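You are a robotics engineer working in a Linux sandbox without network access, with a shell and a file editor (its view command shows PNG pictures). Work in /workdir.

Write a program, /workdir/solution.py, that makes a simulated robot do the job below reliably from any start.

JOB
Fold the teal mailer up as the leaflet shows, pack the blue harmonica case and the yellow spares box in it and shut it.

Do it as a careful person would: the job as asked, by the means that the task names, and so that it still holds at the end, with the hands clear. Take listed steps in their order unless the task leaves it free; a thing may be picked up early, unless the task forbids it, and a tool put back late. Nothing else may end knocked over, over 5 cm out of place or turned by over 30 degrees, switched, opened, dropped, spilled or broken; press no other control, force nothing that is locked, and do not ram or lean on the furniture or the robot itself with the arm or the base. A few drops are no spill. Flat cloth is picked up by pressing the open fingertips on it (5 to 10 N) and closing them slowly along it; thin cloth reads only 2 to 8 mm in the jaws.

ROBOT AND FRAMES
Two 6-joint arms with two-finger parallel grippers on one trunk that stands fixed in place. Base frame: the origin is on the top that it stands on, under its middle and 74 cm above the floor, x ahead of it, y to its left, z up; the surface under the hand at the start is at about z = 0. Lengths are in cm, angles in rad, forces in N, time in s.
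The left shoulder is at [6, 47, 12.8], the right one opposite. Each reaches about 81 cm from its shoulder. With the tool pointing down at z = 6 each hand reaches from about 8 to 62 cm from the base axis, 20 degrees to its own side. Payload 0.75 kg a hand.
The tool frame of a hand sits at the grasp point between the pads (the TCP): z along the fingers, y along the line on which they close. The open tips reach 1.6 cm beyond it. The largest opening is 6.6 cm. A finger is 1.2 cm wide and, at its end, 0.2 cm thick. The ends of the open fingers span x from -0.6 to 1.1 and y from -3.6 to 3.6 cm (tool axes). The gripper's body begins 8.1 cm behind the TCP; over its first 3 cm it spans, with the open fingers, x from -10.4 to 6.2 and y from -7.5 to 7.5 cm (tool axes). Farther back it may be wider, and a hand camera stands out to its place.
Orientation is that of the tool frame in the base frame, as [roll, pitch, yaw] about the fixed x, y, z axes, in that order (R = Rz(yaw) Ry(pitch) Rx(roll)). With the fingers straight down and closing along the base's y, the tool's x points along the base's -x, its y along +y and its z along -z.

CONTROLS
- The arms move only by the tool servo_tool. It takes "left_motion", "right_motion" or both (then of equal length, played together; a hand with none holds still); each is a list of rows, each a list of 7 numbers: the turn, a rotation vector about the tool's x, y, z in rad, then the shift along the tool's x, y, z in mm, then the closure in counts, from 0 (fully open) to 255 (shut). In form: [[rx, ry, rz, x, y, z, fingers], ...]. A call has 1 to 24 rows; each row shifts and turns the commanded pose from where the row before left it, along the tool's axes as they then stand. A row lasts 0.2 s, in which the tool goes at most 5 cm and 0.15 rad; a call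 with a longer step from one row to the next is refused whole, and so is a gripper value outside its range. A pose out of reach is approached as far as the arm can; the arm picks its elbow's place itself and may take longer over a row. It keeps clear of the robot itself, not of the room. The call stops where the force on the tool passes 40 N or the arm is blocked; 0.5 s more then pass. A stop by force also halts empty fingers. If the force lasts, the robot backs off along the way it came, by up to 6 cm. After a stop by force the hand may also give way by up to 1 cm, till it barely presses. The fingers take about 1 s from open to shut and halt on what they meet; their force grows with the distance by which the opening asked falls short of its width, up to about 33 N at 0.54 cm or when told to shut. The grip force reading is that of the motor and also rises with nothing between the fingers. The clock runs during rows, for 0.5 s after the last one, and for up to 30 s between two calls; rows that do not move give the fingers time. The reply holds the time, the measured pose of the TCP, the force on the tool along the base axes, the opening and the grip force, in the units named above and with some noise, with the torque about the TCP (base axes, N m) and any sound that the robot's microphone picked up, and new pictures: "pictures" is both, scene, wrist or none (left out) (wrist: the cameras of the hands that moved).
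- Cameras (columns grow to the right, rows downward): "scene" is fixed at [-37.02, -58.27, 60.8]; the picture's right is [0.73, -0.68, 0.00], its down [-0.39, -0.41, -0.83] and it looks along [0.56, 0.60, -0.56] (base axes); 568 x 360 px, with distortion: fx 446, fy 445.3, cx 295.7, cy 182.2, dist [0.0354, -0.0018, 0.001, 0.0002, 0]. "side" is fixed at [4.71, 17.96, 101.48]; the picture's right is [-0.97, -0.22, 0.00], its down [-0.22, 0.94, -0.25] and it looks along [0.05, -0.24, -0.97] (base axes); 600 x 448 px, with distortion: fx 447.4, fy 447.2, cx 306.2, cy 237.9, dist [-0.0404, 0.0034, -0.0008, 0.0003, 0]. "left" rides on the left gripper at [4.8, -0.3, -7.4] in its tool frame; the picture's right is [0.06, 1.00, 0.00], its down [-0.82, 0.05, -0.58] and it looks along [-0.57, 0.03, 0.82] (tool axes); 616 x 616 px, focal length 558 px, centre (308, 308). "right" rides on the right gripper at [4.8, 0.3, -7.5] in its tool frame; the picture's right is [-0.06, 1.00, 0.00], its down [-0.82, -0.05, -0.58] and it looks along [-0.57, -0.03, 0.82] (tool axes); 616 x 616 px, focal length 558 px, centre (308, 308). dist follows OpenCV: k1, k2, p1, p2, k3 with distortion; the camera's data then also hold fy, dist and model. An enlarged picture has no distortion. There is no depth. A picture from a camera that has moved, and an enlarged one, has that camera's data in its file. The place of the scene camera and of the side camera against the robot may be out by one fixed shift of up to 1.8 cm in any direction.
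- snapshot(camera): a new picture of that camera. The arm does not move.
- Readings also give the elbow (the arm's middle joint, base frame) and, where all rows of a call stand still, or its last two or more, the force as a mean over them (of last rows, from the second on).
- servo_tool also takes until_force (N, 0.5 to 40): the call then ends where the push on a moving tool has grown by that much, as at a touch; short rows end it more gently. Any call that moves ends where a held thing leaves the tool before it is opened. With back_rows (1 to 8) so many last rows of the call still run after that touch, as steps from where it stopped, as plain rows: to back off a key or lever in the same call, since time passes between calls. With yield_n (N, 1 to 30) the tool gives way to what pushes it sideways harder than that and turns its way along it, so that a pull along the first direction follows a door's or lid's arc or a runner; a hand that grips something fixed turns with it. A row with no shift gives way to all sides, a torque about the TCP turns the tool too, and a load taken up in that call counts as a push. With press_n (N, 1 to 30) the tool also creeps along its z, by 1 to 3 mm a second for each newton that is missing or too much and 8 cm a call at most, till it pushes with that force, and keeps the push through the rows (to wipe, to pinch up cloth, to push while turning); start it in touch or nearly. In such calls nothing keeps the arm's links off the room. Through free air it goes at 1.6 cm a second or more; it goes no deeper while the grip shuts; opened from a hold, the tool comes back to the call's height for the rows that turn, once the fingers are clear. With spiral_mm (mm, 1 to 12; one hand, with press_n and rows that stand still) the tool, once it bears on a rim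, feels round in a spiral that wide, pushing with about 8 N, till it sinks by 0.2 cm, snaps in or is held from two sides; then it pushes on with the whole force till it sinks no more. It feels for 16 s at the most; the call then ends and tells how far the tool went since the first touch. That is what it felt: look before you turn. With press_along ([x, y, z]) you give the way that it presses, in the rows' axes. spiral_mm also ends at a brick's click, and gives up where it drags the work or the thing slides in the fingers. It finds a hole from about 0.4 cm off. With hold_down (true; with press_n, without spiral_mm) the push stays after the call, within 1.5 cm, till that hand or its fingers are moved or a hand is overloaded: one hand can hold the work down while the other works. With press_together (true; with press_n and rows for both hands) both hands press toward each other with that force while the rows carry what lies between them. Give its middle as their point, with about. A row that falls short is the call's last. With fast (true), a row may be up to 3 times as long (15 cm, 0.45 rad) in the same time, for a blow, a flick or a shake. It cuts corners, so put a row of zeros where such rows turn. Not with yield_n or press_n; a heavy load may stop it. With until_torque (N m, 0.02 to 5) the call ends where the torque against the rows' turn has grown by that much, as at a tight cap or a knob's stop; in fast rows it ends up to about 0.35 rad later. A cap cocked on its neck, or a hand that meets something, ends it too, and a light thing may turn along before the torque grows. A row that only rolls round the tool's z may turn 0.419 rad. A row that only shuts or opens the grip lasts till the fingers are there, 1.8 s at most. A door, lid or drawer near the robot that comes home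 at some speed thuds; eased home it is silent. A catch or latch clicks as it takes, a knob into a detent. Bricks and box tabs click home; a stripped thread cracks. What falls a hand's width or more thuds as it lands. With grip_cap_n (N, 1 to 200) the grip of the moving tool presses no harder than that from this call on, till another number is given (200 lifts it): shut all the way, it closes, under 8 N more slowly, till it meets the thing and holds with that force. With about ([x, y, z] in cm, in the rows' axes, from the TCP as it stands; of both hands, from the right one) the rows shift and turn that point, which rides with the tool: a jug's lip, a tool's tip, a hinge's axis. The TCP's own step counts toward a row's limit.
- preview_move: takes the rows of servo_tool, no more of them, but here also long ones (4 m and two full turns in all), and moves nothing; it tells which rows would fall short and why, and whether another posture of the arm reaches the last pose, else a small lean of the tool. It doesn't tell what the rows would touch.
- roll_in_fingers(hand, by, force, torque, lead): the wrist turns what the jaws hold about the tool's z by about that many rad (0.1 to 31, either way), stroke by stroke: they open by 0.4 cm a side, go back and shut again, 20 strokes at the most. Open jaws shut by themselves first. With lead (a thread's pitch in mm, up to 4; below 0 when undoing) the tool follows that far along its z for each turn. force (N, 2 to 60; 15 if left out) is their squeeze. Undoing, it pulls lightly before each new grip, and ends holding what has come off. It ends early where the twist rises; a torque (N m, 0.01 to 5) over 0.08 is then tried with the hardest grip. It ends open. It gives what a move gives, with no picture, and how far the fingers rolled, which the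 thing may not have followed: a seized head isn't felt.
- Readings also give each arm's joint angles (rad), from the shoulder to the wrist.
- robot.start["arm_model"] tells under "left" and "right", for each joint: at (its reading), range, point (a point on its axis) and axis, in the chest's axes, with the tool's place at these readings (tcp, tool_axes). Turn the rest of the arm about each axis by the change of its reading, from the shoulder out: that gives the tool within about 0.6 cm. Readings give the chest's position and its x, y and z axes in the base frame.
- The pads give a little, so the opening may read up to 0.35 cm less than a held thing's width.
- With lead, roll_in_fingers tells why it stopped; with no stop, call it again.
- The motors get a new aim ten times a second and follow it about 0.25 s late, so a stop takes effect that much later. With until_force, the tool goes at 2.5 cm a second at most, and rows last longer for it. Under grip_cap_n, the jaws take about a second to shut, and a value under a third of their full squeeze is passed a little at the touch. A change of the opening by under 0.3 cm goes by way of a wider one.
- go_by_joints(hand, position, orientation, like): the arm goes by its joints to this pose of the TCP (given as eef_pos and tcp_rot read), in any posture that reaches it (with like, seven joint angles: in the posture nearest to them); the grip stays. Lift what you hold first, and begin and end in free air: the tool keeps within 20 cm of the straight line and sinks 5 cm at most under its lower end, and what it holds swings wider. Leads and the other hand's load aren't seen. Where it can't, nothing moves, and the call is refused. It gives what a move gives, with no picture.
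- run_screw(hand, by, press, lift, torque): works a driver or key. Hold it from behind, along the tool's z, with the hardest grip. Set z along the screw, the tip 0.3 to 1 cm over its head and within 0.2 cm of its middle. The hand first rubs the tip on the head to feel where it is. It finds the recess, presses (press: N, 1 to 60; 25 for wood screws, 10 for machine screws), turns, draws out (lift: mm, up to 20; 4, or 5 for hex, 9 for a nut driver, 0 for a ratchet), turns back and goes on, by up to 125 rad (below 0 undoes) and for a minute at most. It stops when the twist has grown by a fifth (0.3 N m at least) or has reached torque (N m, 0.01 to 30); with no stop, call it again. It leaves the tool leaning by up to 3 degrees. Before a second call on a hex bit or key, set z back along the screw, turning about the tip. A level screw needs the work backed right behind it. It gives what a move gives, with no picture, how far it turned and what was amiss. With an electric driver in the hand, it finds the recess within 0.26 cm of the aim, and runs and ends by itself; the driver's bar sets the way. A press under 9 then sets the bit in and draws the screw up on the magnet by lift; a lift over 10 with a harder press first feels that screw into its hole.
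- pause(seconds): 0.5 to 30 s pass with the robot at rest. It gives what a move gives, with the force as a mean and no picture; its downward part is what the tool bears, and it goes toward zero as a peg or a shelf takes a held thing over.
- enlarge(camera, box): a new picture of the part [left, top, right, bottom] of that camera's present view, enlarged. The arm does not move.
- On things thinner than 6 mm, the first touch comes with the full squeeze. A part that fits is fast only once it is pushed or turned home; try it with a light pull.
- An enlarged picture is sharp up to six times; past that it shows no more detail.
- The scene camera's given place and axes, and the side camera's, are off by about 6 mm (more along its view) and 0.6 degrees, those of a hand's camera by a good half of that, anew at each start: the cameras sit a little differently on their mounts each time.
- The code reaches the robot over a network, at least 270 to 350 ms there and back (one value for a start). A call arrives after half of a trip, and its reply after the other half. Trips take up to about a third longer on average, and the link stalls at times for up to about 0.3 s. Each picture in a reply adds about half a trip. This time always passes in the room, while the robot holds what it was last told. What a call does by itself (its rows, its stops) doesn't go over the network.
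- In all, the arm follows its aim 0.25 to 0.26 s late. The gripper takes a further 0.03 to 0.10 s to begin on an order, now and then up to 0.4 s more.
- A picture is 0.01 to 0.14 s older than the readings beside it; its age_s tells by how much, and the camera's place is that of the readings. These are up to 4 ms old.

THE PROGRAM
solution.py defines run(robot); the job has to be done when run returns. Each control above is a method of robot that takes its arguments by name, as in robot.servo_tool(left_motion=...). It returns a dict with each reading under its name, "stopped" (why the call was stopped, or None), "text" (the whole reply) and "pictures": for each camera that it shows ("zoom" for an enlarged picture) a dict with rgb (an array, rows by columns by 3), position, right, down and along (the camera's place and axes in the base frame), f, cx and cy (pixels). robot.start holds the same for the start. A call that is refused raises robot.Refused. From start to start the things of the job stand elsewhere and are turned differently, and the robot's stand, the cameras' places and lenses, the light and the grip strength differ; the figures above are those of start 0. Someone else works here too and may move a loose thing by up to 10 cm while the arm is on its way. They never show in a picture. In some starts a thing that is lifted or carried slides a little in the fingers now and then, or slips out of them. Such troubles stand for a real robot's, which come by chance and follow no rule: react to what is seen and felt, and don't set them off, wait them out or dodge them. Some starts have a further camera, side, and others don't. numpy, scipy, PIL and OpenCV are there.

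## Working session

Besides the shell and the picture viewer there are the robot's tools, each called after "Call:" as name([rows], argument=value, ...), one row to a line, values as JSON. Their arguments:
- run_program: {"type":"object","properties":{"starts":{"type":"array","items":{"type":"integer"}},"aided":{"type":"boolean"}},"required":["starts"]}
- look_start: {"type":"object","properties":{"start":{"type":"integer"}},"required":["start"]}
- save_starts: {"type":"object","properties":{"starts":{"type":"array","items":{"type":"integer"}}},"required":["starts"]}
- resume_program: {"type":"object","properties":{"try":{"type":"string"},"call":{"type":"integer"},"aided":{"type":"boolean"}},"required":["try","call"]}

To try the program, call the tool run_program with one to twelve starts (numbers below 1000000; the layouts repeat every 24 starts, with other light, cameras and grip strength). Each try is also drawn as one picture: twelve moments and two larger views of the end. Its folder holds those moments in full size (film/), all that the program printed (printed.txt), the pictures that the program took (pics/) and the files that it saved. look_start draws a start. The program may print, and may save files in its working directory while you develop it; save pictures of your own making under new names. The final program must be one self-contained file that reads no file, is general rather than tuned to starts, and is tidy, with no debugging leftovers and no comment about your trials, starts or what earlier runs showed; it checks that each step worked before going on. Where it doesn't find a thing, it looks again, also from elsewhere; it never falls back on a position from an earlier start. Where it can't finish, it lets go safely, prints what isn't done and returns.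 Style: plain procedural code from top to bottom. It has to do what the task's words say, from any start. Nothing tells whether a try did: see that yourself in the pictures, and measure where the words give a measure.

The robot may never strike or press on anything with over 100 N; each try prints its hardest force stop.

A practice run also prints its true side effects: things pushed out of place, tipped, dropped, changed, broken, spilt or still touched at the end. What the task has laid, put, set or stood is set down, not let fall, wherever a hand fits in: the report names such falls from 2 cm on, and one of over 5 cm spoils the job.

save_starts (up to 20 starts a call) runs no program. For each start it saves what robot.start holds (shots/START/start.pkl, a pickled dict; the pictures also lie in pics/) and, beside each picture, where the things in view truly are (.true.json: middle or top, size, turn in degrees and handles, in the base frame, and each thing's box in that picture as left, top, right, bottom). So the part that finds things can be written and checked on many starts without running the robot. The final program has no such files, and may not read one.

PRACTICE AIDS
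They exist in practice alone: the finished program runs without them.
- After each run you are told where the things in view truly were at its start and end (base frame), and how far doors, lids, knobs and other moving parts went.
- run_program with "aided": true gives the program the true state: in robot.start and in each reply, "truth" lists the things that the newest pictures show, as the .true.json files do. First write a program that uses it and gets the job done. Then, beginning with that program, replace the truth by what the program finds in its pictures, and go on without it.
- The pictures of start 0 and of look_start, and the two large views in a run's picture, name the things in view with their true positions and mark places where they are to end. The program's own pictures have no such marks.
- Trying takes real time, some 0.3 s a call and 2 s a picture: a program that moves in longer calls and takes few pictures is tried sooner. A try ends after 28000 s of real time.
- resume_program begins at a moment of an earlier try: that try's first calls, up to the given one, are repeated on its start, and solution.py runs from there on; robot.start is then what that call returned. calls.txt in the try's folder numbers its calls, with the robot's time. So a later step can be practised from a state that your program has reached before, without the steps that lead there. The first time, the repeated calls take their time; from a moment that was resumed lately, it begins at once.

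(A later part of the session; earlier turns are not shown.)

Call:
run_program(starts=[24,25,27,28,29,30,32,37,43,45,46,47], aided=true)

```text
start 24: the program ran to its end; ended at 784 s after 389 calls; force stops 15, the hardest at 50 N; side effects: harp mailer left side is still touched; harp mailer left inner is still touched; picture: runs/047_start24/film.png
truly, at the start (base frame, cm): teal mailer middle [6.8, -19.0, 0.2], turned -77.0 degrees; blue harmonica case middle [15.1, 24.0, 1.8], turned 2.0 degrees; teal mailer inside top [7.2, -18.9, 0.3], turned -77.0 degrees; yellow spares box middle [15.4, 16.8, 1.3], turned 2.0 degrees; teal mailer left lid wing middle [22.1, -3.3, 0.2], turned to 0.0 degrees (shut 90.0, open 0.0); teal mailer tuck flap middle [33.3, -12.9, 0.2], turned to -0.0 degrees (shut 90.0, open 0.0); teal mailer lid middle [24.8, -14.9, 0.2], turned to -0.0 degrees (shut 90.0, open 0.0); teal mailer right lid wing middle [27.4, -26.5, 0.2], turned to 0.0 degrees (shut 90.0, open 0.0); teal mailer left back ear middle [12.9, -4.8, 0.2], turned to 0.0 degrees (shut 90.0, open 0.0); mailer leaflet middle [55.4, -18.1, 13.3], turned -94.0 degrees; teal mailer back wall middle [15.9, -16.9, 0.2], turned to -0.0 degrees (shut 90.0, open 0.0); trackball ball middle [29.3, -54.3, 3.1], turned 85.0 degrees; teal mailer right back ear middle [18.5, -29.2, 0.2], turned to 0.0 degrees (shut 90.0, open 0.0); goods tray middle [15.3, 20.4, 0.6], turned -88.0 degrees; blue patch lead middle [41.2, -55.1, 0.3]; small white dish middle [29.3, -54.3, 1.0], turned -95.0 degrees
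truly, at the end (base frame, cm): teal mailer middle [25.5, -3.4, 0.2], turned -100.0 degrees; blue harmonica case middle [15.1, 24.0, 1.8], turned 2.0 degrees; teal mailer inside top [25.9, -3.5, 0.3], turned -100.0 degrees; yellow spares box middle [15.4, 16.8, 1.3], turned 2.0 degrees; teal mailer left front ear middle [24.1, 7.0, 3.6], turned to 89.5 degrees (shut 90.0, open 0.0); teal mailer left outer wall middle [27.2, 6.8, 3.8], turned to 89.7 degrees (shut 90.0, open 0.0); teal mailer left inner wall middle [27.1, 6.2, 3.9], turned to 95.0 degrees (shut 90.0, open 0.0); teal mailer right inner wall middle [23.5, -15.5, 7.8], turned to 74.1 degrees (shut 90.0, open 0.0); teal mailer left back ear middle [30.3, 6.0, 3.7], turned to 89.5 degrees (shut 90.0, open 0.0); teal mailer left wall top middle [27.2, 6.5, 7.5], turned to 85.4 degrees (shut 90.0, open 0.0); teal mailer right front ear middle [20.8, -12.9, 3.6], turned to 86.7 degrees (shut 90.0, open 0.0); teal mailer right wall top middle [22.9, -18.6, 5.8], turned to 30.8 degrees (shut 90.0, open 0.0); teal mailer right lid wing middle [29.2, -16.1, 12.9], turned to 0.1 degrees (shut 90.0, open 0.0); teal mailer right outer wall middle [23.4, -16.1, 2.8], turned to 46.9 degrees (shut 90.0, open 0.0); teal mailer right back ear middle [26.9, -14.0, 3.7], turned to 85.4 degrees (shut 90.0, open 0.0); teal mailer front wall middle [20.0, -2.5, 3.8], turned to 90.5 degrees (shut 90.0, open 0.0)
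truly, parts that move: teal mailer left lid wing turns from 90 (shut) to 0 (open) degrees: 0 at the start, 0 to 3.6 on the way, 0.9 at the end; teal mailer tuck flap turns from 90 (shut) to 0 (open) degrees: -0 at the start, -0 to -0 on the way, -0 at the end; teal mailer lid turns from 90 (shut) to 0 (open) degrees: -0 at the start, -0.1 to 0.6 on the way, 0.3 at the end; teal mailer right lid wing turns from 90 (shut) to 0 (open) degrees: 0 at the start, 0 to 0.2 on the way, 0.1 at the end; teal mailer left back ear turns from 90 (shut) to 0 (open) degrees: 0 at the start, -45.1 to 141.1 on the way, 89.5 at the end; teal mailer back wall turns from 90 (shut) to 0 (open) degrees: -0 at the start, -0 to 151.6 on the way, 89.2 at the end; teal mailer right back ear turns from 90 (shut) to 0 (open) degrees: 0 at the start, -42.3 to 143.4 on the way, 85.4 at the end; teal mailer right inner wall turns from 90 (shut) to 0 (open) degrees: 0 at the start, 0 to 136.8 on the way, 74.1 at the end

start 25: the program ran to its end; ended at 1050 s after 604 calls; force stops 2, the hardest at 47 N; side effects: none; picture: runs/047_start25/film.png
truly, at the start (base frame, cm): teal mailer middle [5.3, -17.5, 0.2], turned -75.0 degrees; blue harmonica case middle [7.8, 24.4, 1.8], turned 1.0 degrees; teal mailer inside top [5.7, -17.4, 0.3], turned -75.0 degrees; yellow spares box middle [7.9, 17.2, 1.3], turned 1.0 degrees; teal mailer tuck flap middle [31.7, -10.6, 0.2], turned to -0.0 degrees (shut 90.0, open 0.0); teal mailer left lid wing middle [20.1, -1.3, 0.2], turned to 0.0 degrees (shut 90.0, open 0.0); mailer leaflet middle [50.9, -14.8, 13.3], turned -98.0 degrees; red patch lead middle [36.2, 24.2, 0.3]; red plug middle [45.9, 21.8, 0.6], turned -90.0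 degrees; teal mailer lid middle [23.2, -12.8, 0.2], turned to -0.0 degrees (shut 90.0, open 0.0); red plug middle [45.9, 26.4, 0.6], turned -90.0 degrees; teal mailer right lid wing middle [26.2, -24.3, 0.2], turned to 0.0 degrees (shut 90.0, open 0.0); teal mailer left back ear middle [11.0, -3.0, 0.2], turned to 0.0 degrees (shut 90.0, open 0.0); teal mailer right back ear middle [17.4, -27.3, 0.2], turned to 0.0 degrees (shut 90.0, open 0.0); teal mailer back wall middle [14.3, -15.1, 0.2], turned to -0.0 degrees (shut 90.0, open 0.0); teal mailer right outer wall middle [8.9, -31.0, 0.2], turned to -0.0 degrees (shut 90.0, open 0.0)
truly, at the end (base frame, cm): teal mailer middle [24.3, -2.6, 0.2], turned -89.0 degrees; blue harmonica case middle [23.1, -2.4, 1.7], turned 90.0 degrees; teal mailer inside top [24.7, -2.6, 0.3], turned -89.0 degrees; yellow spares box middle [27.9, -2.3, 1.2], turned 91.0 degrees; teal mailer left wall top middle [24.1, 7.4, 7.5], turned to 85.0 degrees (shut 90.0, open 0.0); teal mailer left back ear middle [27.4, 7.4, 3.8], turned to 89.5 degrees (shut 90.0, open 0.0); teal mailer left outer wall middle [24.1, 7.7, 3.8], turned to 89.6 degrees (shut 90.0, open 0.0); teal mailer left lid wing middle [24.8, 6.6, 4.5], turned to 89.2 degrees (shut 90.0, open 0.0); teal mailer left inner wall middle [24.1, 7.0, 3.9], turned to 94.4 degrees (shut 90.0, open 0.0); teal mailer left front ear middle [21.0, 7.3, 3.7], turned to 89.5 degrees (shut 90.0, open 0.0); red patch lead middle [36.2, 24.2, 0.3]; trackball ball middle [23.1, -52.9, 3.1], turned 84.0 degrees; teal mailer lid middle [24.8, -2.6, 7.2], turned to 95.3 degrees (shut 90.0, open 0.0); small white dish middle [23.1, -52.9, 1.0], turned -96.0 degrees; red plug middle [45.9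, 21.8, 0.6], turned -90.0 degrees; teal mailer right wall top middle [24.5, -12.7, 7.5], turned to 89.1 degrees (shut 90.0, open 0.0)
truly, parts that move: teal mailer tuck flap turns from 90 (shut) to 0 (open) degrees: -0 at the start, -1 to 110.6 on the way, 84 at the end; teal mailer left lid wing turns from 90 (shut) to 0 (open) degrees: 0 at the start, -10.6 to 105.1 on the way, 89.2 at the end; teal mailer lid turns from 90 (shut) to 0 (open) degrees: -0 at the start, -0.5 to 95.4 on the way, 95.3 at the end; teal mailer right lid wing turns from 90 (shut) to 0 (open) degrees: 0 at the start, -0.4 to 106.8 on the way, 89.2 at the end; teal mailer left back ear turns from 90 (shut) to 0 (open) degrees: 0 at the start, -44 to 141.8 on the way, 89.5 at the end; teal mailer right back ear turns from 90 (shut) to 0 (open) degrees: 0 at the start, -33.5 to 141.5 on the way, 89.5 at the end; teal mailer back wall turns from 90 (shut) to 0 (open) degrees: -0 at the start, -0 to 149.5 on the way, 87.1 at the end; teal mailer right outer wall turns from 90 (shut) to 0 (open) degrees: -0 at the start, -1.3 to 90.3 on the way, 89.6 at the end

start 27: the program ran to its end; ended at 1011 s after 553 calls; force stops 0; side effects: none; picture: runs/047_start27/film.png
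truly, at the start (base frame, cm): teal mailer middle [8.8, -18.4, 0.2], turned -90.0 degrees; blue harmonica case middle [6.7, 24.2, 1.8], turned 3.0 degrees; teal mailer inside top [9.2, -18.4, 0.3], turned -90.0 degrees; yellow spares box middle [7.0, 17.0, 1.3], turned 3.0 degrees; teal mailer left lid wing middle [27.1, -6.4, 0.2], turned to 0.0 degrees (shut 90.0, open 0.0); teal mailer left back ear middle [17.9, -5.9, 0.2], turned to 0.0 degrees (shut 90.0, open 0.0); teal mailer lid middle [27.2, -18.4, 0.2], turned to -0.0 degrees (shut 90.0, open 0.0); mailer leaflet middle [49.3, -20.3, 13.3], turned -96.0 degrees; teal mailer tuck flap middle [36.0, -18.3, 0.2], turned to -0.0 degrees (shut 90.0, open 0.0); teal mailer left wall top middle [8.7, -0.4, 0.2], turned to 0.0 degrees (shut 90.0, open 0.0); teal mailer left inner wall middle [8.7, 3.5, 0.2], turned to 0.0 degrees (shut 90.0, open 0.0); teal mailer left outer wall middle [8.7, -4.4, 0.2], turned to -0.0 degrees (shut 90.0, open 0.0); teal mailer back wall middle [18.1, -18.4, 0.2], turned to -0.0 degrees (shut 90.0, open 0.0); teal mailer right lid wing middle [27.2, -30.3, 0.2], turned to 0.0 degrees (shut 90.0, open 0.0); teal mailer right back ear middle [18.0, -30.9, 0.2], turned to 0.0 degrees (shut 90.0, open 0.0); red patch lead middle [36.2, 24.2, 0.3]
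truly, at the end (base frame, cm): teal mailer middle [23.7, -3.2, 0.2], turned -91.0 degrees; blue harmonica case middle [22.5, -2.9, 1.7], turned 89.0 degrees; teal mailer inside top [24.1, -3.2, 0.3], turned -91.0 degrees; yellow spares box middle [27.2, -2.9, 1.2], turned 89.0 degrees; teal mailer left wall top middle [23.9, 6.8, 7.5], turned to 82.5 degrees (shut 90.0, open 0.0); teal mailer left outer wall middle [23.9, 7.1, 3.8], turned to 89.7 degrees (shut 90.0, open 0.0); teal mailer left lid wing middle [24.5, 6.0, 4.5], turned to 89.2 degrees (shut 90.0, open 0.0); teal mailer left back ear middle [27.1, 6.7, 3.8], turned to 89.5 degrees (shut 90.0, open 0.0); teal mailer left inner wall middle [23.9, 6.4, 3.9], turned to 96.9 degrees (shut 90.0, open 0.0); teal mailer left front ear middle [20.7, 6.8, 3.7], turned to 89.5 degrees (shut 90.0, open 0.0); red patch lead middle [36.2, 24.2, 0.3]; trackball ball middle [20.3, -53.5, 3.1], turned 77.0 degrees; small white dish middle [20.3, -53.5, 1.0], turned -103.0 degrees; teal mailer lid middle [24.1, -3.2, 7.2], turned to 94.5 degrees (shut 90.0, open 0.0); teal mailer right wall top middle [23.5, -13.2, 7.5], turned to 82.4 degrees (shut 90.0, open 0.0); red plug middle [45.9, 21.9, 0.6], turned -90.0 degrees
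truly, parts that move: teal mailer left lid wing turns from 90 (shut) to 0 (open) degrees: 0 at the start, -11.2 to 105.6 on the way, 89.2 at the end; teal mailer left back ear turns from 90 (shut) to 0 (open) degrees: 0 at the start, -45.2 to 139.2 on the way, 89.5 at the end; teal mailer lid turns from 90 (shut) to 0 (open) degrees: -0 at the start, -1.5 to 94.6 on the way, 94.5 at the end; teal mailer tuck flap turns from 90 (shut) to 0 (open) degrees: -0 at the start, -1.2 to 113 on the way, 84.8 at the end; teal mailer left wall top turns from 90 (shut) to 0 (open) degrees: 0 at the start, 0 to 88.8 on the way, 82.5 at the end; teal mailer left inner wall turns from 90 (shut) to 0 (open) degrees: 0 at the start, 0 to 110.5 on the way, 96.9 at the end; teal mailer left outer wall turns from 90 (shut) to 0 (open) degrees: -0 at the start, -0.1 to 90.3 on the way, 89.7 at the end; teal mailer back wall turns from 90 (shut) to 0 (open) degrees: -0 at the start, -0.1 to 150.9 on the way, 87.9 at the end

start 28: the program ran to its end; ended at 783 s after 389 calls; force stops 16, the hardest at 50 N; side effects: harp mailer right inner is still touched; harp mailer left side is still touched; harp mailer left inner is still touched; picture: runs/047_start28/film.png
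truly, at the start (base frame, cm): teal mailer middle [11.0, -18.4, 0.2], turned -93.0 degrees; blue harmonica case middle [12.3, 27.1, 1.8], turned -75.0 degrees; teal mailer inside top [11.4, -18.4, 0.3], turned -93.0 degrees; yellow spares box middle [5.3, 25.2, 1.3], turned -75.0 degrees; teal mailer lid middle [29.4, -19.4, 0.2], turned to -0.0 degrees (shut 90.0, open 0.0); teal mailer tuck flap middle [38.1, -19.9, 0.2], turned to -0.0 degrees (shut 90.0, open 0.0); teal mailer left lid wing middle [30.0, -7.5, 0.2], turned to 0.0 degrees (shut 90.0, open 0.0); teal mailer back wall middle [20.3, -18.9, 0.2], turned to -0.0 degrees (shut 90.0, open 0.0); red patch lead middle [41.2, 24.2, 0.3]; teal mailer left back ear middle [20.8, -6.4, 0.2], turned to 0.0 degrees (shut 90.0, open 0.0); teal mailer right lid wing middle [28.6, -31.3, 0.2], turned to 0.0 degrees (shut 90.0, open 0.0); mailer leaflet middle [56.5, -9.5, 13.3], turned -71.0 degrees; red plug middle [50.9, 21.9, 0.6], turned -90.0 degrees; teal mailer right back ear middle [19.4, -31.4, 0.2], turned to 0.0 degrees (shut 90.0, open 0.0); red plug middle [50.9, 26.4, 0.6], turned -90.0 degrees; teal mailer left inner wall middle [12.2, 3.5, 0.2], turned to 0.0 degrees (shut 90.0, open 0.0)
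truly, at the end (base frame, cm): teal mailer middle [26.0, -2.7, 0.2], turned -99.0 degrees; blue harmonica case middle [12.3, 27.1, 1.8], turned -75.0 degrees; teal mailer inside top [26.4, -2.8, 0.4], turned -99.0 degrees; yellow spares box middle [5.3, 25.2, 1.3], turned -75.0 degrees; teal mailer left front ear middle [24.5, 7.6, 3.9], turned to 89.5 degrees (shut 90.0, open 0.0); teal mailer left outer wall middle [27.7, 7.4, 4.0], turned to 89.8 degrees (shut 90.0, open 0.0); teal mailer left inner wall middle [27.6, 6.8, 4.1], turned to 98.1 degrees (shut 90.0, open 0.0); teal mailer right inner wall middle [24.0, -14.9, 7.8], turned to 74.8 degrees (shut 90.0, open 0.0); teal mailer left wall top middle [27.6, 7.1, 7.7], turned to 82.3 degrees (shut 90.0, open 0.0); teal mailer left back ear middle [30.8, 6.6, 3.9], turned to 89.5 degrees (shut 90.0, open 0.0); teal mailer right front ear middle [21.2, -12.3, 3.7], turned to 85.4 degrees (shut 90.0, open 0.0); teal mailer right wall top middle [23.4, -17.9, 5.8], turned to 30.9 degrees (shut 90.0, open 0.0); teal mailer right outer wall middle [23.9, -15.4, 2.8], turned to 47.1 degrees (shut 90.0, open 0.0); teal mailer right lid wing middle [29.8, -15.5, 12.9], turned to 0.1 degrees (shut 90.0, open 0.0); teal mailer right back ear middle [27.5, -13.3, 3.7], turned to 85.2 degrees (shut 90.0, open 0.0); teal mailer front wall middle [20.3, -1.8, 3.9], turned to 89.1 degrees (shut 90.0, open 0.0)
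truly, parts that move: teal mailer lid turns from 90 (shut) to 0 (open) degrees: -0 at the start, -0.1 to 0.9 on the way, 0.4 at the end; teal mailer tuck flap turns from 90 (shut) to 0 (open) degrees: -0 at the start, -0 to -0 on the way, -0 at the end; teal mailer left lid wing turns from 90 (shut) to 0 (open) degrees: 0 at the start, 0 to 3.5 on the way, 1 at the end; teal mailer back wall turns from 90 (shut) to 0 (open) degrees: -0 at the start, -0 to 150.3 on the way, 88.7 at the end; teal mailer left back ear turns from 90 (shut) to 0 (open) degrees: 0 at the start, -44.7 to 139.8 on the way, 89.5 at the end; teal mailer right lid wing turns from 90 (shut) to 0 (open) degrees: 0 at the start, 0 to 0.2 on the way, 0.1 at the end; teal mailer right back ear turns from 90 (shut) to 0 (open) degrees: 0 at the start, -36.8 to 141.7 on the way, 85.2 at the end; teal mailer left inner wall turns from 90 (shut) to 0 (open) degrees: 0 at the start, 0 to 109.7 on the way, 98.1 at the end

start 29: the program ran to its end; ended at 797 s after 404 calls; force stops 15, the hardest at 55 N; side effects: harp mailer left side is still touched; harp mailer left inner is still touched; picture: runs/047_start29/film.png
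truly, at the start (base frame, cm): teal mailer middle [13.2, -13.6, 0.2], turned -102.0 degrees; blue harmonica case middle [14.0, 24.6, 1.8], turned 0.0 degrees; teal mailer inside top [13.6, -13.7, 0.3], turned -102.0 degrees; yellow spares box middle [14.0, 17.4, 1.3], turned 0.0 degrees; teal mailer tuck flap middle [39.9, -19.0, 0.2], turned to -0.0 degrees (shut 90.0, open 0.0); mailer leaflet middle [54.9, -21.2, 13.3], turned -87.0 degrees; teal mailer lid middle [31.3, -17.3, 0.2], turned to -0.0 degrees (shut 90.0, open 0.0); red patch lead middle [41.2, 24.2, 0.3]; red plug middle [50.9, 21.8, 0.6], turned -90.0 degrees; teal mailer right lid wing middle [28.9, -28.9, 0.2], turned to 0.0 degrees (shut 90.0, open 0.0); teal mailer left lid wing middle [33.6, -5.6, 0.2], turned to 0.0 degrees (shut 90.0, open 0.0); red plug middle [50.9, 26.4, 0.6], turned -90.0 degrees; teal mailer back wall middle [22.4, -15.5, 0.2], turned to -0.0 degrees (shut 90.0, open 0.0); teal mailer right back ear middle [19.7, -27.7, 0.2], turned to 0.0 degrees (shut 90.0, open 0.0); teal mailer left back ear middle [24.7, -3.2, 0.2], turned to 0.0 degrees (shut 90.0, open 0.0); red t-shirt middle [39.7, 43.3, 4.8], its own corners (two of the hem, then the upper outer ends) [[39.0, 52.7, 0.7], [41.7, 42.3, 0.6], [26.8, 51.3, 1.6], [45.7, 50.2, 0.5]], the middle of its top edge [36.5, 32.2, 0.8], 12% lying open
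truly, at the end (base frame, cm): teal mailer middle [25.8, -3.4, 0.2], turned -101.0 degrees; blue harmonica case middle [14.0, 24.6, 1.8], turned 0.0 degrees; teal mailer inside top [26.2, -3.4, 0.4], turned -101.0 degrees; yellow spares box middle [14.0, 17.4, 1.3], turned 0.0 degrees; teal mailer left outer wall middle [27.7, 6.8, 4.0], turned to 89.7 degrees (shut 90.0, open 0.0); teal mailer left inner wall middle [27.6, 6.1, 4.1], turned to 95.4 degrees (shut 90.0, open 0.0); teal mailer left front ear middle [24.5, 7.1, 3.9], turned to 89.5 degrees (shut 90.0, open 0.0); teal mailer left back ear middle [30.7, 5.9, 3.8], turned to 89.5 degrees (shut 90.0, open 0.0); teal mailer left wall top middle [27.7, 6.4, 7.7], turned to 85.0 degrees (shut 90.0, open 0.0); teal mailer right inner wall middle [23.0, -17.9, 6.7], turned to 74.3 degrees (shut 90.0, open 0.0); teal mailer right front ear middle [20.6, -13.0, 3.7], turned to 80.7 degrees (shut 90.0, open 0.0); teal mailer right lid wing middle [28.8, -16.2, 12.9], turned to 0.2 degrees (shut 90.0, open 0.0); teal mailer right back ear middle [26.8, -14.0, 3.6], turned to 85.8 degrees (shut 90.0, open 0.0); teal mailer right outer wall middle [23.2, -16.7, 1.8], turned to 27.5 degrees (shut 90.0, open 0.0); teal mailer right wall top middle [22.5, -20.1, 3.8], turned to 30.2 degrees (shut 90.0, open 0.0); teal mailer front wall middle [20.1, -2.3, 3.9], turned to 88.6 degrees (shut 90.0, open 0.0)
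truly, parts that move: teal mailer tuck flap turns from 90 (shut) to 0 (open) degrees: -0 at the start, -0 to -0 on the way, -0 at the end; teal mailer lid turns from 90 (shut) to 0 (open) degrees: -0 at the start, -4.6 to 0.5 on the way, 0.2 at the end; teal mailer right lid wing turns from 90 (shut) to 0 (open) degrees: 0 at the start, 0 to 0.3 on the way, 0.2 at the end; teal mailer left lid wing turns from 90 (shut) to 0 (open) degrees: 0 at the start, 0 to 2.9 on the way, 1 at the end; teal mailer back wall turns from 90 (shut) to 0 (open) degrees: -0 at the start, -0 to 149.6 on the way, 91 at the end; teal mailer right back ear turns from 90 (shut) to 0 (open) degrees: 0 at the start, -32.6 to 160.2 on the way, 85.8 at the end; teal mailer left back ear turns from 90 (shut) to 0 (open) degrees: 0 at the start, -42.5 to 143 on the way, 89.5 at the end; teal mailer left inner wall turns from 90 (shut) to 0 (open) degrees: 0 at the start, 0 to 109.7 on the way, 95.4 at the end

start 30: the program ran to its end; ended at 779 s after 388 calls; force stops 15, the hardest at 58 N; side effects: harp mailer right inner is still touched; harp mailer left side is still touched; harp mailer left inner is still touched; picture: runs/047_start30/film.png
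truly, at the start (base frame, cm): teal mailer middle [12.6, -20.5, 0.2], turned -127.0 degrees; blue harmonica case middle [8.1, 26.2, 1.8], turned -1.0 degrees; teal mailer inside top [12.9, -20.8, 0.3], turned -127.0 degrees; yellow spares box middle [7.9, 19.0, 1.3], turned -1.0 degrees; teal mailer left inner wall middle [25.8, -3.1, 0.2], turned to 0.0 degrees (shut 90.0, open 0.0); teal mailer left wall top middle [23.4, -6.2, 0.2], turned to 0.0 degrees (shut 90.0, open 0.0); teal mailer left outer wall middle [21.0, -9.4, 0.2], turned to -0.0 degrees (shut 90.0, open 0.0); teal mailer left back ear middle [27.4, -16.1, 0.2], turned to 0.0 degrees (shut 90.0, open 0.0); teal mailer left front ear middle [12.8, -5.0, 0.2], turned to -0.0 degrees (shut 90.0, open 0.0); teal mailer left lid wing middle [34.4, -22.1, 0.2], turned to 0.0 degrees (shut 90.0, open 0.0); teal mailer back wall middle [20.0, -26.1, 0.2], turned to -0.0 degrees (shut 90.0, open 0.0); mailer leaflet middle [55.6, -11.4, 13.3], turned -94.0 degrees; teal mailer lid middle [27.2, -31.7, 0.2], turned to -0.0 degrees (shut 90.0, open 0.0); red patch lead middle [41.2, 24.2, 0.3]; teal mailer tuck flap middle [34.2, -37.0, 0.2], turned to -0.0 degrees (shut 90.0, open 0.0); teal mailer front wall middle [5.2, -14.9, 0.2], turned to 0.0 degrees (shut 90.0, open 0.0)
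truly, at the end (base frame, cm): teal mailer middle [25.5, -3.0, 0.4], turned -99.0 degrees; blue harmonica case middle [8.1, 26.2, 1.8], turned -1.0 degrees; teal mailer inside top [25.9, -3.1, 0.5], turned -99.0 degrees; yellow spares box middle [7.9, 19.0, 1.3], turned -1.0 degrees; teal mailer left outer wall middle [27.2, 7.1, 4.3], turned to 89.7 degrees (shut 90.0, open 0.0); teal mailer left inner wall middle [27.1, 6.5, 4.3], turned to 91.3 degrees (shut 90.0, open 0.0); teal mailer left front ear middle [24.0, 7.3, 4.2], turned to 89.5 degrees (shut 90.0, open 0.0); teal mailer right inner wall middle [23.5, -15.3, 7.7], turned to 75.9 degrees (shut 90.0, open 0.0); teal mailer left back ear middle [30.3, 6.3, 4.2], turned to 89.5 degrees (shut 90.0, open 0.0); teal mailer left wall top middle [27.1, 6.7, 7.9], turned to 89.2 degrees (shut 90.0, open 0.0); teal mailer right front ear middle [20.7, -12.7, 3.7], turned to 85.1 degrees (shut 90.0, open 0.0); teal mailer right wall top middle [23.0, -18.4, 5.7], turned to 30.8 degrees (shut 90.0, open 0.0); teal mailer right lid wing middle [29.4, -16.0, 12.9], turned to 0.2 degrees (shut 90.0, open 0.0); teal mailer right outer wall middle [23.5, -15.8, 2.8], turned to 46.3 degrees (shut 90.0, open 0.0); teal mailer right back ear middle [27.1, -13.7, 3.7], turned to 85.1 degrees (shut 90.0, open 0.0); teal mailer front wall middle [19.9, -2.2, 4.0], turned to 88.8 degrees (shut 90.0, open 0.0)
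truly, parts that move: teal mailer left inner wall turns from 90 (shut) to 0 (open) degrees: 0 at the start, 0 to 109.4 on the way, 91.3 at the end; teal mailer left wall top turns from 90 (shut) to 0 (open) degrees: 0 at the start, 0 to 96.7 on the way, 89.2 at the end; teal mailer left outer wall turns from 90 (shut) to 0 (open) degrees: -0 at the start, -0.1 to 90.3 on the way, 89.7 at the end; teal mailer left back ear turns from 90 (shut) to 0 (open) degrees: 0 at the start, -44 to 141.9 on the way, 89.5 at the end; teal mailer left front ear turns from 90 (shut) to 0 (open) degrees: -0 at the start, -31.9 to 140.3 on the way, 89.5 at the end; teal mailer left lid wing turns from 90 (shut) to 0 (open) degrees: 0 at the start, 0 to 3.2 on the way, 1 at the end; teal mailer back wall turns from 90 (shut) to 0 (open) degrees: -0 at the start, -0 to 150.3 on the way, 88.8 at the end; teal mailer lid turns from 90 (shut) to 0 (open) degrees: -0 at the start, -0.2 to 0.5 on the way, 0.3 at the end

start 32: the program ran to its end; ended at 633 s after 325 calls; force stops 11, the hardest at 46 N; side effects: harp mailer front is still touched; harp mailer left inner is still touched; picture: runs/047_start32/film.png
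truly, at the start (base frame, cm): teal mailer middle [10.0, -18.7, 0.2], turned -60.0 degrees; blue harmonica case middle [13.8, 27.0, 1.8], turned -78.0 degrees; teal mailer inside top [10.3, -18.5, 0.3], turned -60.0 degrees; yellow spares box middle [6.8, 25.4, 1.3], turned -78.0 degrees; teal mailer right lid wing middle [31.9, -19.9, 0.2], turned to 0.0 degrees (shut 90.0, open 0.0); teal mailer lid middle [26.0, -9.5, 0.2], turned to -0.0 degrees (shut 90.0, open 0.0); teal mailer tuck flap middle [33.6, -5.2, 0.2], turned to -0.0 degrees (shut 90.0, open 0.0); teal mailer right back ear middle [24.2, -25.0, 0.2], turned to 0.0 degrees (shut 90.0, open 0.0); teal mailer back wall middle [18.1, -14.1, 0.2], turned to -0.0 degrees (shut 90.0, open 0.0); mailer leaflet middle [55.4, -21.7, 13.3], turned -102.0 degrees; teal mailer left lid wing middle [20.0, 0.8, 0.2], turned to 0.0 degrees (shut 90.0, open 0.0); red patch lead middle [41.2, 24.2, 0.3]; teal mailer left back ear middle [11.7, -3.3, 0.2], turned to 0.0 degrees (shut 90.0, open 0.0); teal mailer right outer wall middle [16.9, -30.9, 0.2], turned to -0.0 degrees (shut 90.0, open 0.0); red plug middle [50.9, 21.8, 0.6], turned -90.0 degrees; teal mailer right wall top middle [18.9, -34.3, 0.2], turned to 0.0 degrees (shut 90.0, open 0.0)
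truly, at the end (base frame, cm): teal mailer middle [22.9, -16.9, 0.2], turned -91.0 degrees; blue harmonica case middle [13.8, 27.0, 1.8], turned -78.0 degrees; teal mailer inside top [23.3, -16.9, 0.3], turned -91.0 degrees; yellow spares box middle [6.8, 25.4, 1.3], turned -78.0 degrees; teal mailer left inner wall middle [23.1, -5.0, 8.0], turned to 64.3 degrees (shut 90.0, open 0.0); teal mailer right front ear middle [16.5, -29.3, 3.7], turned to -13.4 degrees (shut 90.0, open 0.0); teal mailer front wall middle [17.3, -16.8, 3.8], turned to 90.2 degrees (shut 90.0, open 0.0); teal mailer left front ear middle [19.9, -6.7, 3.7], turned to 86.6 degrees (shut 90.0, open 0.0); teal mailer left wall top middle [23.1, -1.8, 6.0], turned to 39.6 degrees (shut 90.0, open 0.0); teal mailer left outer wall middle [23.1, -4.2, 2.9], turned to 49.0 degrees (shut 90.0, open 0.0); teal mailer left lid wing middle [29.2, -5.1, 12.9], turned to 1.1 degrees (shut 90.0, open 0.0); teal mailer left back ear middle [26.3, -6.7, 3.8], turned to 84.1 degrees (shut 90.0, open 0.0); teal mailer right outer wall middle [22.7, -30.9, 0.2], turned to 0.2 degrees (shut 90.0, open 0.0); teal mailer lid middle [29.1, -17.0, 12.9], turned to 0.4 degrees (shut 90.0, open 0.0); teal mailer back wall middle [28.7, -17.0, 3.8], turned to 87.3 degrees (shut 90.0, open 0.0); teal mailer right back ear middle [29.2, -29.4, 3.6], turned to -14.5 degrees (shut 90.0, open 0.0)
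truly, parts that move: teal mailer right lid wing turns from 90 (shut) to 0 (open) degrees: 0 at the start, 0 to 0.3 on the way, 0.2 at the end; teal mailer lid turns from 90 (shut) to 0 (open) degrees: -0 at the start, -0.1 to 0.8 on the way, 0.4 at the end; teal mailer tuck flap turns from 90 (shut) to 0 (open) degrees: -0 at the start, -0 to -0 on the way, -0 at the end; teal mailer right back ear turns from 90 (shut) to 0 (open) degrees: 0 at the start, -36.2 to 0.2 on the way, -14.5 at the end; teal mailer back wall turns from 90 (shut) to 0 (open) degrees: -0 at the start, -0 to 150.1 on the way, 87.3 at the end; teal mailer left lid wing turns from 90 (shut) to 0 (open) degrees: 0 at the start, 0 to 3.9 on the way, 1.1 at the end; teal mailer left back ear turns from 90 (shut) to 0 (open) degrees: 0 at the start, -43.7 to 144.8 on the way, 84.1 at the end; teal mailer right outer wall turns from 90 (shut) to 0 (open) degrees: -0 at the start, -1.1 to 1.9 on the way, 0.2 at the end

start 37: the program ran to its end; ended at 860 s after 445 calls; force stops 17, the hardest at 53 N; side effects: harp mailer right inner is still touched; harp mailer left side is still touched; harp mailer left inner is still touched; picture: runs/047_start37/film.png
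truly, at the start (base frame, cm): teal mailer middle [7.2, -17.5, 0.2], turned -111.0 degrees; blue harmonica case middle [12.1, 22.8, 1.8], turned -104.0 degrees; teal mailer inside top [7.5, -17.6, 0.3], turned -111.0 degrees; yellow spares box middle [5.1, 24.6, 1.3], turned -104.0 degrees; teal mailer tuck flap middle [32.6, -27.1, 0.2], turned to -0.0 degrees (shut 90.0, open 0.0); mailer leaflet middle [54.2, -3.6, 13.3], turned -73.0 degrees; teal mailer left lid wing middle [28.6, -12.9, 0.2], turned to 0.0 degrees (shut 90.0, open 0.0); teal mailer lid middle [24.4, -24.0, 0.2], turned to -0.0 degrees (shut 90.0, open 0.0); red patch lead middle [41.2, 24.2, 0.3]; teal mailer left inner wall middle [14.9, 3.0, 0.2], turned to 0.0 degrees (shut 90.0, open 0.0); teal mailer left back ear middle [20.2, -9.0, 0.2], turned to 0.0 degrees (shut 90.0, open 0.0); teal mailer left wall top middle [13.5, -0.7, 0.2], turned to 0.0 degrees (shut 90.0, open 0.0); teal mailer back wall middle [15.9, -20.8, 0.2], turned to -0.0 degrees (shut 90.0, open 0.0); teal mailer right lid wing middle [20.1, -35.2, 0.2], turned to 0.0 degrees (shut 90.0, open 0.0); teal mailer left outer wall middle [12.1, -4.4, 0.2], turned to -0.0 degrees (shut 90.0, open 0.0); teal mailer right back ear middle [11.3, -32.4, 0.2], turned to 0.0 degrees (shut 90.0, open 0.0)
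truly, at the end (base frame, cm): teal mailer middle [24.8, -3.0, 0.2], turned -100.0 degrees; blue harmonica case middle [12.1, 22.8, 1.8], turned -104.0 degrees; teal mailer inside top [25.2, -3.1, 0.4], turned -100.0 degrees; yellow spares box middle [5.1, 24.6, 1.3], turned -104.0 degrees; teal mailer left outer wall middle [26.6, 7.2, 4.0], turned to 89.7 degrees (shut 90.0, open 0.0); teal mailer left inner wall middle [26.4, 6.5, 4.1], turned to 97.3 degrees (shut 90.0, open 0.0); teal mailer left front ear middle [23.4, 7.4, 3.9], turned to 89.5 degrees (shut 90.0, open 0.0); teal mailer right inner wall middle [22.7, -14.8, 7.9], turned to 75.0 degrees (shut 90.0, open 0.0); teal mailer left back ear middle [29.6, 6.3, 3.9], turned to 89.5 degrees (shut 90.0, open 0.0); teal mailer left wall top middle [26.5, 6.8, 7.7], turned to 83.0 degrees (shut 90.0, open 0.0); teal mailer right front ear middle [19.9, -12.5, 3.7], turned to 85.9 degrees (shut 90.0, open 0.0); teal mailer right wall top middle [22.2, -17.9, 6.0], turned to 31.1 degrees (shut 90.0, open 0.0); teal mailer right lid wing middle [28.4, -15.8, 12.9], turned to 0.3 degrees (shut 90.0, open 0.0); teal mailer right outer wall middle [22.6, -15.5, 2.9], turned to 49.7 degrees (shut 90.0, open 0.0); teal mailer right back ear middle [26.1, -13.6, 3.7], turned to 86.5 degrees (shut 90.0, open 0.0); teal mailer front wall middle [19.2, -2.0, 3.9], turned to 89.2 degrees (shut 90.0, open 0.0)
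truly, parts that move: teal mailer tuck flap turns from 90 (shut) to 0 (open) degrees: -0 at the start, -0 to -0 on the way, -0 at the end; teal mailer left lid wing turns from 90 (shut) to 0 (open) degrees: 0 at the start, 0 to 3.9 on the way, 1 at the end; teal mailer lid turns from 90 (shut) to 0 (open) degrees: -0 at the start, -0 to 0.8 on the way, 0.3 at the end; teal mailer left inner wall turns from 90 (shut) to 0 (open) degrees: 0 at the start, 0 to 109.6 on the way, 97.3 at the end; teal mailer left back ear turns from 90 (shut) to 0 (open) degrees: 0 at the start, -45.1 to 140.9 on the way, 89.5 at the end; teal mailer left wall top turns from 90 (shut) to 0 (open) degrees: 0 at the start, 0 to 91.7 on the way, 83 at the end; teal mailer back wall turns from 90 (shut) to 0 (open) degrees: -0 at the start, -0.1 to 150.4 on the way, 89.2 at the end; teal mailer right lid wing turns from 90 (shut) to 0 (open) degrees: 0 at the start, 0 to 0.5 on the way, 0.3 at the end

start 43: the program ran to its end; ended at 847 s after 459 calls; force stops 0; side effects: pressed on corner shelves with the arm or base; picture: runs/047_start43/film.png
truly, at the start (base frame, cm): teal mailer middle [11.0, -16.4, 0.2], turned -84.0 degrees; blue harmonica case middle [8.4, 33.5, 1.8], turned 5.0 degrees; teal mailer inside top [11.4, -16.4, 0.3], turned -84.0 degrees; yellow spares box middle [9.0, 26.3, 1.3], turned 5.0 degrees; teal mailer tuck flap middle [38.1, -13.7, 0.2], turned to -0.0 degrees (shut 90.0, open 0.0); teal mailer lid middle [29.3, -14.6, 0.2], turned to -0.0 degrees (shut 90.0, open 0.0); teal mailer left lid wing middle [28.1, -2.7, 0.2], turned to 0.0 degrees (shut 90.0, open 0.0); red patch lead middle [41.2, 24.2, 0.3]; mailer leaflet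 middle [55.2, -18.7, 13.3], turned -89.0 degrees; teal mailer back wall middle [20.3, -15.5, 0.2], turned to -0.0 degrees (shut 90.0, open 0.0); teal mailer left back ear middle [18.9, -3.1, 0.2], turned to 0.0 degrees (shut 90.0, open 0.0); teal mailer right lid wing middle [30.5, -26.5, 0.2], turned to 0.0 degrees (shut 90.0, open 0.0); red t-shirt middle [39.7, 43.3, 4.8], its own corners (two of the hem, then the upper outer ends) [[38.9, 52.7, 0.7], [41.7, 42.3, 0.6], [26.8, 51.3, 1.6], [45.7, 50.3, 0.5]], the middle of its top edge [36.5, 32.2, 0.8], 12% lying open; white tub middle [37.5, 42.5, 4.3], turned -90.0 degrees; red plug middle [50.9, 21.9, 0.6], turned -90.0 degrees; red plug middle [50.9, 26.4, 0.6], turned -90.0 degrees
truly, at the end (base frame, cm): teal mailer middle [24.3, -2.8, 0.2], turned -90.0 degrees; blue harmonica case middle [8.4, 33.5, 1.8], turned 5.0 degrees; teal mailer inside top [24.7, -2.8, 0.3], turned -90.0 degrees; yellow spares box middle [27.2, -2.7, 1.2], turned 90.0 degrees; goods tray middle [8.7, 29.9, 0.6], turned -85.0 degrees; teal mailer right lid wing middle [31.1, -14.7, 12.9], turned to 0.2 degrees (shut 90.0, open 0.0); trackball ball middle [29.6, -53.6, 3.1], turned 76.0 degrees; teal mailer left wall top middle [24.3, 7.2, 7.5], turned to 84.1 degrees (shut 90.0, open 0.0); small white dish middle [29.6, -53.6, 1.0], turned -104.0 degrees; teal mailer left front ear middle [21.1, 7.2, 3.7], turned to 89.5 degrees (shut 90.0, open 0.0); teal mailer left lid wing middle [30.9, 9.1, 12.9], turned to 1.1 degrees (shut 90.0, open 0.0); teal mailer left outer wall middle [24.3, 7.6, 3.8], turned to 89.6 degrees (shut 90.0, open 0.0); teal mailer right wall top middle [24.4, -12.8, 7.5], turned to 85.1 degrees (shut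 90.0, open 0.0); teal mailer left inner wall middle [24.3, 6.8, 3.9], turned to 95.3 degrees (shut 90.0, open 0.0); teal mailer right outer wall middle [24.4, -13.2, 3.8], turned to 89.6 degrees (shut 90.0, open 0.0); teal mailer right back ear middle [27.8, -12.8, 3.9], turned to 89.5 degrees (shut 90.0, open 0.0)
truly, parts that move: teal mailer tuck flap turns from 90 (shut) to 0 (open) degrees: -0 at the start, -0 to -0 on the way, -0 at the end; teal mailer lid turns from 90 (shut) to 0 (open) degrees: -0 at the start, -0.1 to 0.8 on the way, 0.3 at the end; teal mailer left lid wing turns from 90 (shut) to 0 (open) degrees: 0 at the start, 0 to 3.5 on the way, 1.1 at the end; teal mailer back wall turns from 90 (shut) to 0 (open) degrees: -0 at the start, -0 to 150 on the way, 85.1 at the end; teal mailer left back ear turns from 90 (shut) to 0 (open) degrees: 0 at the start, -43.3 to 142.1 on the way, 89.5 at the end; teal mailer right lid wing turns from 90 (shut) to 0 (open) degrees: 0 at the start, 0 to 0.3 on the way, 0.2 at the end; teal mailer left inner wall turns from 90 (shut) to 0 (open) degrees: 0 at the start, 0 to 111 on the way, 95.3 at the end; teal mailer right back ear turns from 90 (shut) to 0 (open) degrees: 0 at the start, -35.5 to 146.5 on the way, 89.5 at the end

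start 45: the program ran to its end; ended at 948 s after 508 calls; force stops 0; side effects: none; picture: runs/047_start45/film.png
truly, at the start (base frame, cm): teal mailer middle [11.9, -18.1, 0.2], turned -79.0 degrees; blue harmonica case middle [8.6, 22.3, 1.8], turned 177.0 degrees; teal mailer inside top [12.3, -18.0, 0.3], turned -79.0 degrees; yellow spares box middle [9.0, 29.5, 1.3], turned 177.0 degrees; red patch lead middle [41.2, 24.2, 0.3]; red plug middle [50.9, 21.9, 0.6], turned -90.0 degrees; red plug middle [50.9, 26.4, 0.6], turned -90.0 degrees; teal mailer lid middle [30.0, -14.6, 0.2], turned to -0.0 degrees (shut 90.0, open 0.0); teal mailer tuck flap middle [38.6, -12.9, 0.2], turned to -0.0 degrees (shut 90.0, open 0.0); teal mailer back wall middle [21.1, -16.3, 0.2], turned to -0.0 degrees (shut 90.0, open 0.0); teal mailer right lid wing middle [32.3, -26.3, 0.2], turned to 0.0 degrees (shut 90.0, open 0.0); teal mailer left lid wing middle [27.7, -2.9, 0.2], turned to 0.0 degrees (shut 90.0, open 0.0); mailer leaflet middle [56.0, -9.8, 13.3], turned -77.0 degrees; teal mailer right back ear middle [23.3, -28.6, 0.2], turned to 0.0 degrees (shut 90.0, open 0.0); red t-shirt middle [39.7, 43.3, 4.8], its own corners (two of the hem, then the upper outer ends) [[38.9, 52.7, 0.7], [41.7, 42.3, 0.6], [26.8, 51.3, 1.6], [45.7, 50.3, 0.5]], the middle of its top edge [36.5, 32.2, 0.8], 12% lying open; teal mailer left back ear middle [18.5, -4.1, 0.2], turned to 0.0 degrees (shut 90.0, open 0.0)
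truly, at the end (base frame, cm): teal mailer middle [23.6, -2.7, 0.2], turned -89.0 degrees; blue harmonica case middle [22.4, -2.2, 1.7], turned 91.0 degrees; teal mailer inside top [24.0, -2.7, 0.3], turned -89.0 degrees; yellow spares box middle [27.0, -3.1, 1.2], turned 90.0 degrees; teal mailer left wall top middle [23.4, 7.3, 7.5], turned to 85.5 degrees (shut 90.0, open 0.0); teal mailer left outer wall middle [23.4, 7.6, 3.8], turned to 89.6 degrees (shut 90.0, open 0.0); teal mailer left lid wing middle [23.9, 6.5, 4.5], turned to 89.2 degrees (shut 90.0, open 0.0); teal mailer left back ear middle [26.6, 7.4, 3.7], turned to 89.5 degrees (shut 90.0, open 0.0); teal mailer left inner wall middle [23.4, 6.9, 3.9], turned to 93.9 degrees (shut 90.0, open 0.0); teal mailer left front ear middle [20.3, 7.2, 3.7], turned to 89.5 degrees (shut 90.0, open 0.0); trackball ball middle [24.2, -55.3, 3.1], turned 109.0 degrees; red patch lead middle [41.2, 24.2, 0.3]; teal mailer lid middle [23.9, -2.7, 7.2], turned to 93.2 degrees (shut 90.0, open 0.0); small white dish middle [24.2, -55.3, 1.0], turned -71.0 degrees; goods tray middle [8.8, 25.9, 0.6], turned 87.0 degrees; teal mailer right wall top middle [23.8, -12.7, 7.5], turned to 89.1 degrees (shut 90.0, open 0.0)
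truly, parts that move: teal mailer lid turns from 90 (shut) to 0 (open) degrees: -0 at the start, -2.4 to 93.4 on the way, 93.2 at the end; teal mailer tuck flap turns from 90 (shut) to 0 (open) degrees: -0 at the start, -0 to 111 on the way, 86.3 at the end; teal mailer back wall turns from 90 (shut) to 0 (open) degrees: -0 at the start, -0 to 149.2 on the way, 89.2 at the end; teal mailer right lid wing turns from 90 (shut) to 0 (open) degrees: 0 at the start, -1.6 to 106.5 on the way, 89.2 at the end; teal mailer left lid wing turns from 90 (shut) to 0 (open) degrees: 0 at the start, -11.2 to 106 on the way, 89.2 at the end; teal mailer right back ear turns from 90 (shut) to 0 (open) degrees: 0 at the start, -31 to 145.1 on the way, 89.5 at the end; teal mailer left back ear turns from 90 (shut) to 0 (open) degrees: 0 at the start, -42.8 to 144.9 on the way, 89.5 at the end; teal mailer left inner wall turns from 90 (shut) to 0 (open) degrees: 0 at the start, 0 to 109.6 on the way, 93.9 at the end

start 46: the program ran to its end; ended at 775 s after 392 calls; force stops 15, the hardest at 46 N; side effects: harp mailer right inner is still touched; harp mailer left side is still touched; harp mailer left inner is still touched; picture: runs/047_start46/film.png
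truly, at the start (base frame, cm): teal mailer middle [2.3, -19.6, 0.2], turned -67.0 degrees; blue harmonica case middle [6.5, 27.7, 1.8], turned -61.0 degrees; teal mailer inside top [2.7, -19.5, 0.3], turned -67.0 degrees; yellow spares box middle [0.1, 24.3, 1.3], turned -61.0 degrees; blue plug middle [45.9, -52.8, 0.6], turned -90.0 degrees; blue patch lead middle [36.2, -55.1, 0.3]; teal mailer tuck flap middle [27.4, -9.0, 0.2], turned to -0.0 degrees (shut 90.0, open 0.0); blue plug middle [45.9, -57.4, 0.6], turned -90.0 degrees; teal mailer left lid wing middle [14.6, -1.5, 0.2], turned to 0.0 degrees (shut 90.0, open 0.0); trackball ball middle [22.4, -55.5, 3.1], turned 96.0 degrees; teal mailer lid middle [19.3, -12.4, 0.2], turned to -0.0 degrees (shut 90.0, open 0.0); small white dish middle [22.4, -55.5, 1.0], turned -84.0 degrees; mailer leaflet middle [50.0, -17.7, 13.3], turned -95.0 degrees; teal mailer right lid wing middle [23.9, -23.4, 0.2], turned to 0.0 degrees (shut 90.0, open 0.0); teal mailer left back ear middle [5.8, -4.5, 0.2], turned to 0.0 degrees (shut 90.0, open 0.0); green t-shirt middle [31.9, -73.9, 5.0], its own corners (two of the hem, then the upper outer ends) [[27.6, -83.7, 0.6], [29.5, -80.5, 0.5], [35.9, -83.5, 3.4], [34.4, -83.5, 0.8]], the middle of its top edge [34.0, -68.0, 8.3], 13% lying open
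truly, at the end (base frame, cm): teal mailer middle [26.1, -3.4, 0.2], turned -100.0 degrees; blue harmonica case middle [6.5, 27.7, 1.8], turned -61.0 degrees; teal mailer inside top [26.4, -3.5, 0.4], turned -100.0 degrees; yellow spares box middle [0.1, 24.3, 1.3], turned -61.0 degrees; teal mailer left outer wall middle [27.8, 6.7, 4.0], turned to 89.8 degrees (shut 90.0, open 0.0); teal mailer left inner wall middle [27.7, 6.1, 4.1], turned to 94.5 degrees (shut 90.0, open 0.0); teal mailer left front ear middle [24.6, 6.9, 3.9], turned to 89.5 degrees (shut 90.0, open 0.0); teal mailer right inner wall middle [24.0, -15.3, 7.9], turned to 74.5 degrees (shut 90.0, open 0.0); teal mailer left back ear middle [30.9, 5.9, 3.9], turned to 89.5 degrees (shut 90.0, open 0.0); teal mailer left wall top middle [27.7, 6.4, 7.6], turned to 85.9 degrees (shut 90.0, open 0.0); teal mailer right front ear middle [21.2, -12.9, 3.7], turned to 85.9 degrees (shut 90.0, open 0.0); teal mailer right wall top middle [23.5, -18.5, 6.0], turned to 30.7 degrees (shut 90.0, open 0.0); teal mailer right lid wing middle [29.8, -16.3, 12.9], turned to 0.2 degrees (shut 90.0, open 0.0); teal mailer right outer wall middle [23.9, -16.0, 2.9], turned to 48.8 degrees (shut 90.0, open 0.0); teal mailer right back ear middle [27.5, -14.0, 3.7], turned to 85.5 degrees (shut 90.0, open 0.0); teal mailer front wall middle [20.4, -2.5, 3.9], turned to 89.4 degrees (shut 90.0, open 0.0)
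truly, parts that move: teal mailer tuck flap turns from 90 (shut) to 0 (open) degrees: -0 at the start, -0.9 to -0 on the way, -0.8 at the end; teal mailer left lid wing turns from 90 (shut) to 0 (open) degrees: 0 at the start, 0 to 3.3 on the way, 1.1 at the end; teal mailer lid turns from 90 (shut) to 0 (open) degrees: -0 at the start, -0.1 to 0.9 on the way, 0.5 at the end; teal mailer right lid wing turns from 90 (shut) to 0 (open) degrees: 0 at the start, 0 to 0.4 on the way, 0.2 at the end; teal mailer left back ear turns from 90 (shut) to 0 (open) degrees: 0 at the start, -43.2 to 145.3 on the way, 89.5 at the end; teal mailer back wall turns from 90 (shut) to 0 (open) degrees: -0 at the start, -0.1 to 149.5 on the way, 88.9 at the end; teal mailer right back ear turns from 90 (shut) to 0 (open) degrees: 0 at the start, -33.5 to 147.3 on the way, 85.5 at the end; teal mailer right inner wall turns from 90 (shut) to 0 (open) degrees: 0 at the start, 0 to 134.3 on the way, 74.5 at the end

start 47: the program ran to its end; ended at 783 s after 402 calls; force stops 15, the hardest at 50 N; side effects: harp mailer right inner is still touched; harp mailer left side is still touched; harp mailer left inner is still touched; picture: runs/047_start47/film.png
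truly, at the start (base frame, cm): teal mailer middle [12.8, -19.2, 0.2], turned -128.0 degrees; blue harmonica case middle [9.5, 24.9, 1.8], turned -83.0 degrees; teal mailer inside top [13.2, -19.5, 0.3], turned -128.0 degrees; yellow spares box middle [2.3, 23.9, 1.3], turned -83.0 degrees; teal mailer left lid wing middle [34.7, -21.1, 0.2], turned to 0.0 degrees (shut 90.0, open 0.0); mailer leaflet middle [55.9, -22.1, 13.3], turned -93.0 degrees; teal mailer left back ear middle [27.8, -15.0, 0.2], turned to 0.0 degrees (shut 90.0, open 0.0); teal mailer lid middle [27.4, -30.6, 0.2], turned to -0.0 degrees (shut 90.0, open 0.0); teal mailer left inner wall middle [26.3, -2.0, 0.2], turned to 0.0 degrees (shut 90.0, open 0.0); red patch lead middle [41.2, 24.2, 0.3]; teal mailer tuck flap middle [34.3, -36.0, 0.2], turned to -0.0 degrees (shut 90.0, open 0.0); teal mailer back wall middle [20.2, -25.0, 0.2], turned to -0.0 degrees (shut 90.0, open 0.0); teal mailer left wall top middle [23.9, -5.0, 0.2], turned to 0.0 degrees (shut 90.0, open 0.0); red plug middle [50.9, 21.8, 0.6], turned -90.0 degrees; teal mailer left outer wall middle [21.4, -8.2, 0.2], turned to -0.0 degrees (shut 90.0, open 0.0); red plug middle [50.9, 26.4, 0.6], turned -90.0 degrees
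truly, at the end (base frame, cm): teal mailer middle [26.3, -3.2, 0.2], turned -100.0 degrees; blue harmonica case middle [9.5, 24.9, 1.8], turned -83.0 degrees; teal mailer inside top [26.7, -3.3, 0.3], turned -100.0 degrees; yellow spares box middle [2.3, 23.9, 1.3], turned -83.0 degrees; teal mailer left outer wall middle [28.0, 6.9, 3.9], turned to 90.0 degrees (shut 90.0, open 0.0); teal mailer left inner wall middle [27.9, 6.3, 4.0], turned to 95.3 degrees (shut 90.0, open 0.0); teal mailer left front ear middle [24.9, 7.2, 3.8], turned to 89.6 degrees (shut 90.0, open 0.0); teal mailer right inner wall middle [24.2, -15.2, 7.7], turned to 76.2 degrees (shut 90.0, open 0.0); teal mailer left back ear middle [31.0, 6.1, 3.7], turned to 89.6 degrees (shut 90.0, open 0.0); teal mailer left wall top middle [28.0, 6.6, 7.6], turned to 85.1 degrees (shut 90.0, open 0.0); teal mailer right front ear middle [21.4, -12.7, 3.7], turned to 86.1 degrees (shut 90.0, open 0.0); teal mailer right wall top middle [23.6, -18.4, 5.8], turned to 31.2 degrees (shut 90.0, open 0.0); teal mailer right lid wing middle [29.6, -16.0, 12.9], turned to 0.3 degrees (shut 90.0, open 0.0); teal mailer right outer wall middle [24.1, -15.9, 2.8], turned to 47.3 degrees (shut 90.0, open 0.0); teal mailer right back ear middle [27.6, -13.7, 3.6], turned to 87.0 degrees (shut 90.0, open 0.0); teal mailer front wall middle [20.7, -2.3, 3.8], turned to 89.8 degrees (shut 90.0, open 0.0)
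truly, parts that move: teal mailer left lid wing turns from 90 (shut) to 0 (open) degrees: 0 at the start, 0 to 3.2 on the way, 1 at the end; teal mailer left back ear turns from 90 (shut) to 0 (open) degrees: 0 at the start, -45.6 to 142 on the way, 89.6 at the end; teal mailer lid turns from 90 (shut) to 0 (open) degrees: -0 at the start, -0.1 to 0.9 on the way, 0.4 at the end; teal mailer left inner wall turns from 90 (shut) to 0 (open) degrees: 0 at the start, 0 to 110.1 on the way, 95.3 at the end; teal mailer tuck flap turns from 90 (shut) to 0 (open) degrees: -0 at the start, -0 to -0 on the way, -0 at the end; teal mailer back wall turns from 90 (shut) to 0 (open) degrees: -0 at the start, -0 to 150.8 on the way, 90.8 at the end; teal mailer left wall top turns from 90 (shut) to 0 (open) degrees: 0 at the start, 0 to 92.7 on the way, 85.1 at the end; teal mailer left outer wall turns from 90 (shut) to 0 (open) degrees: -0 at the start, -0.1 to 90.4 on the way, 90 at the end
```

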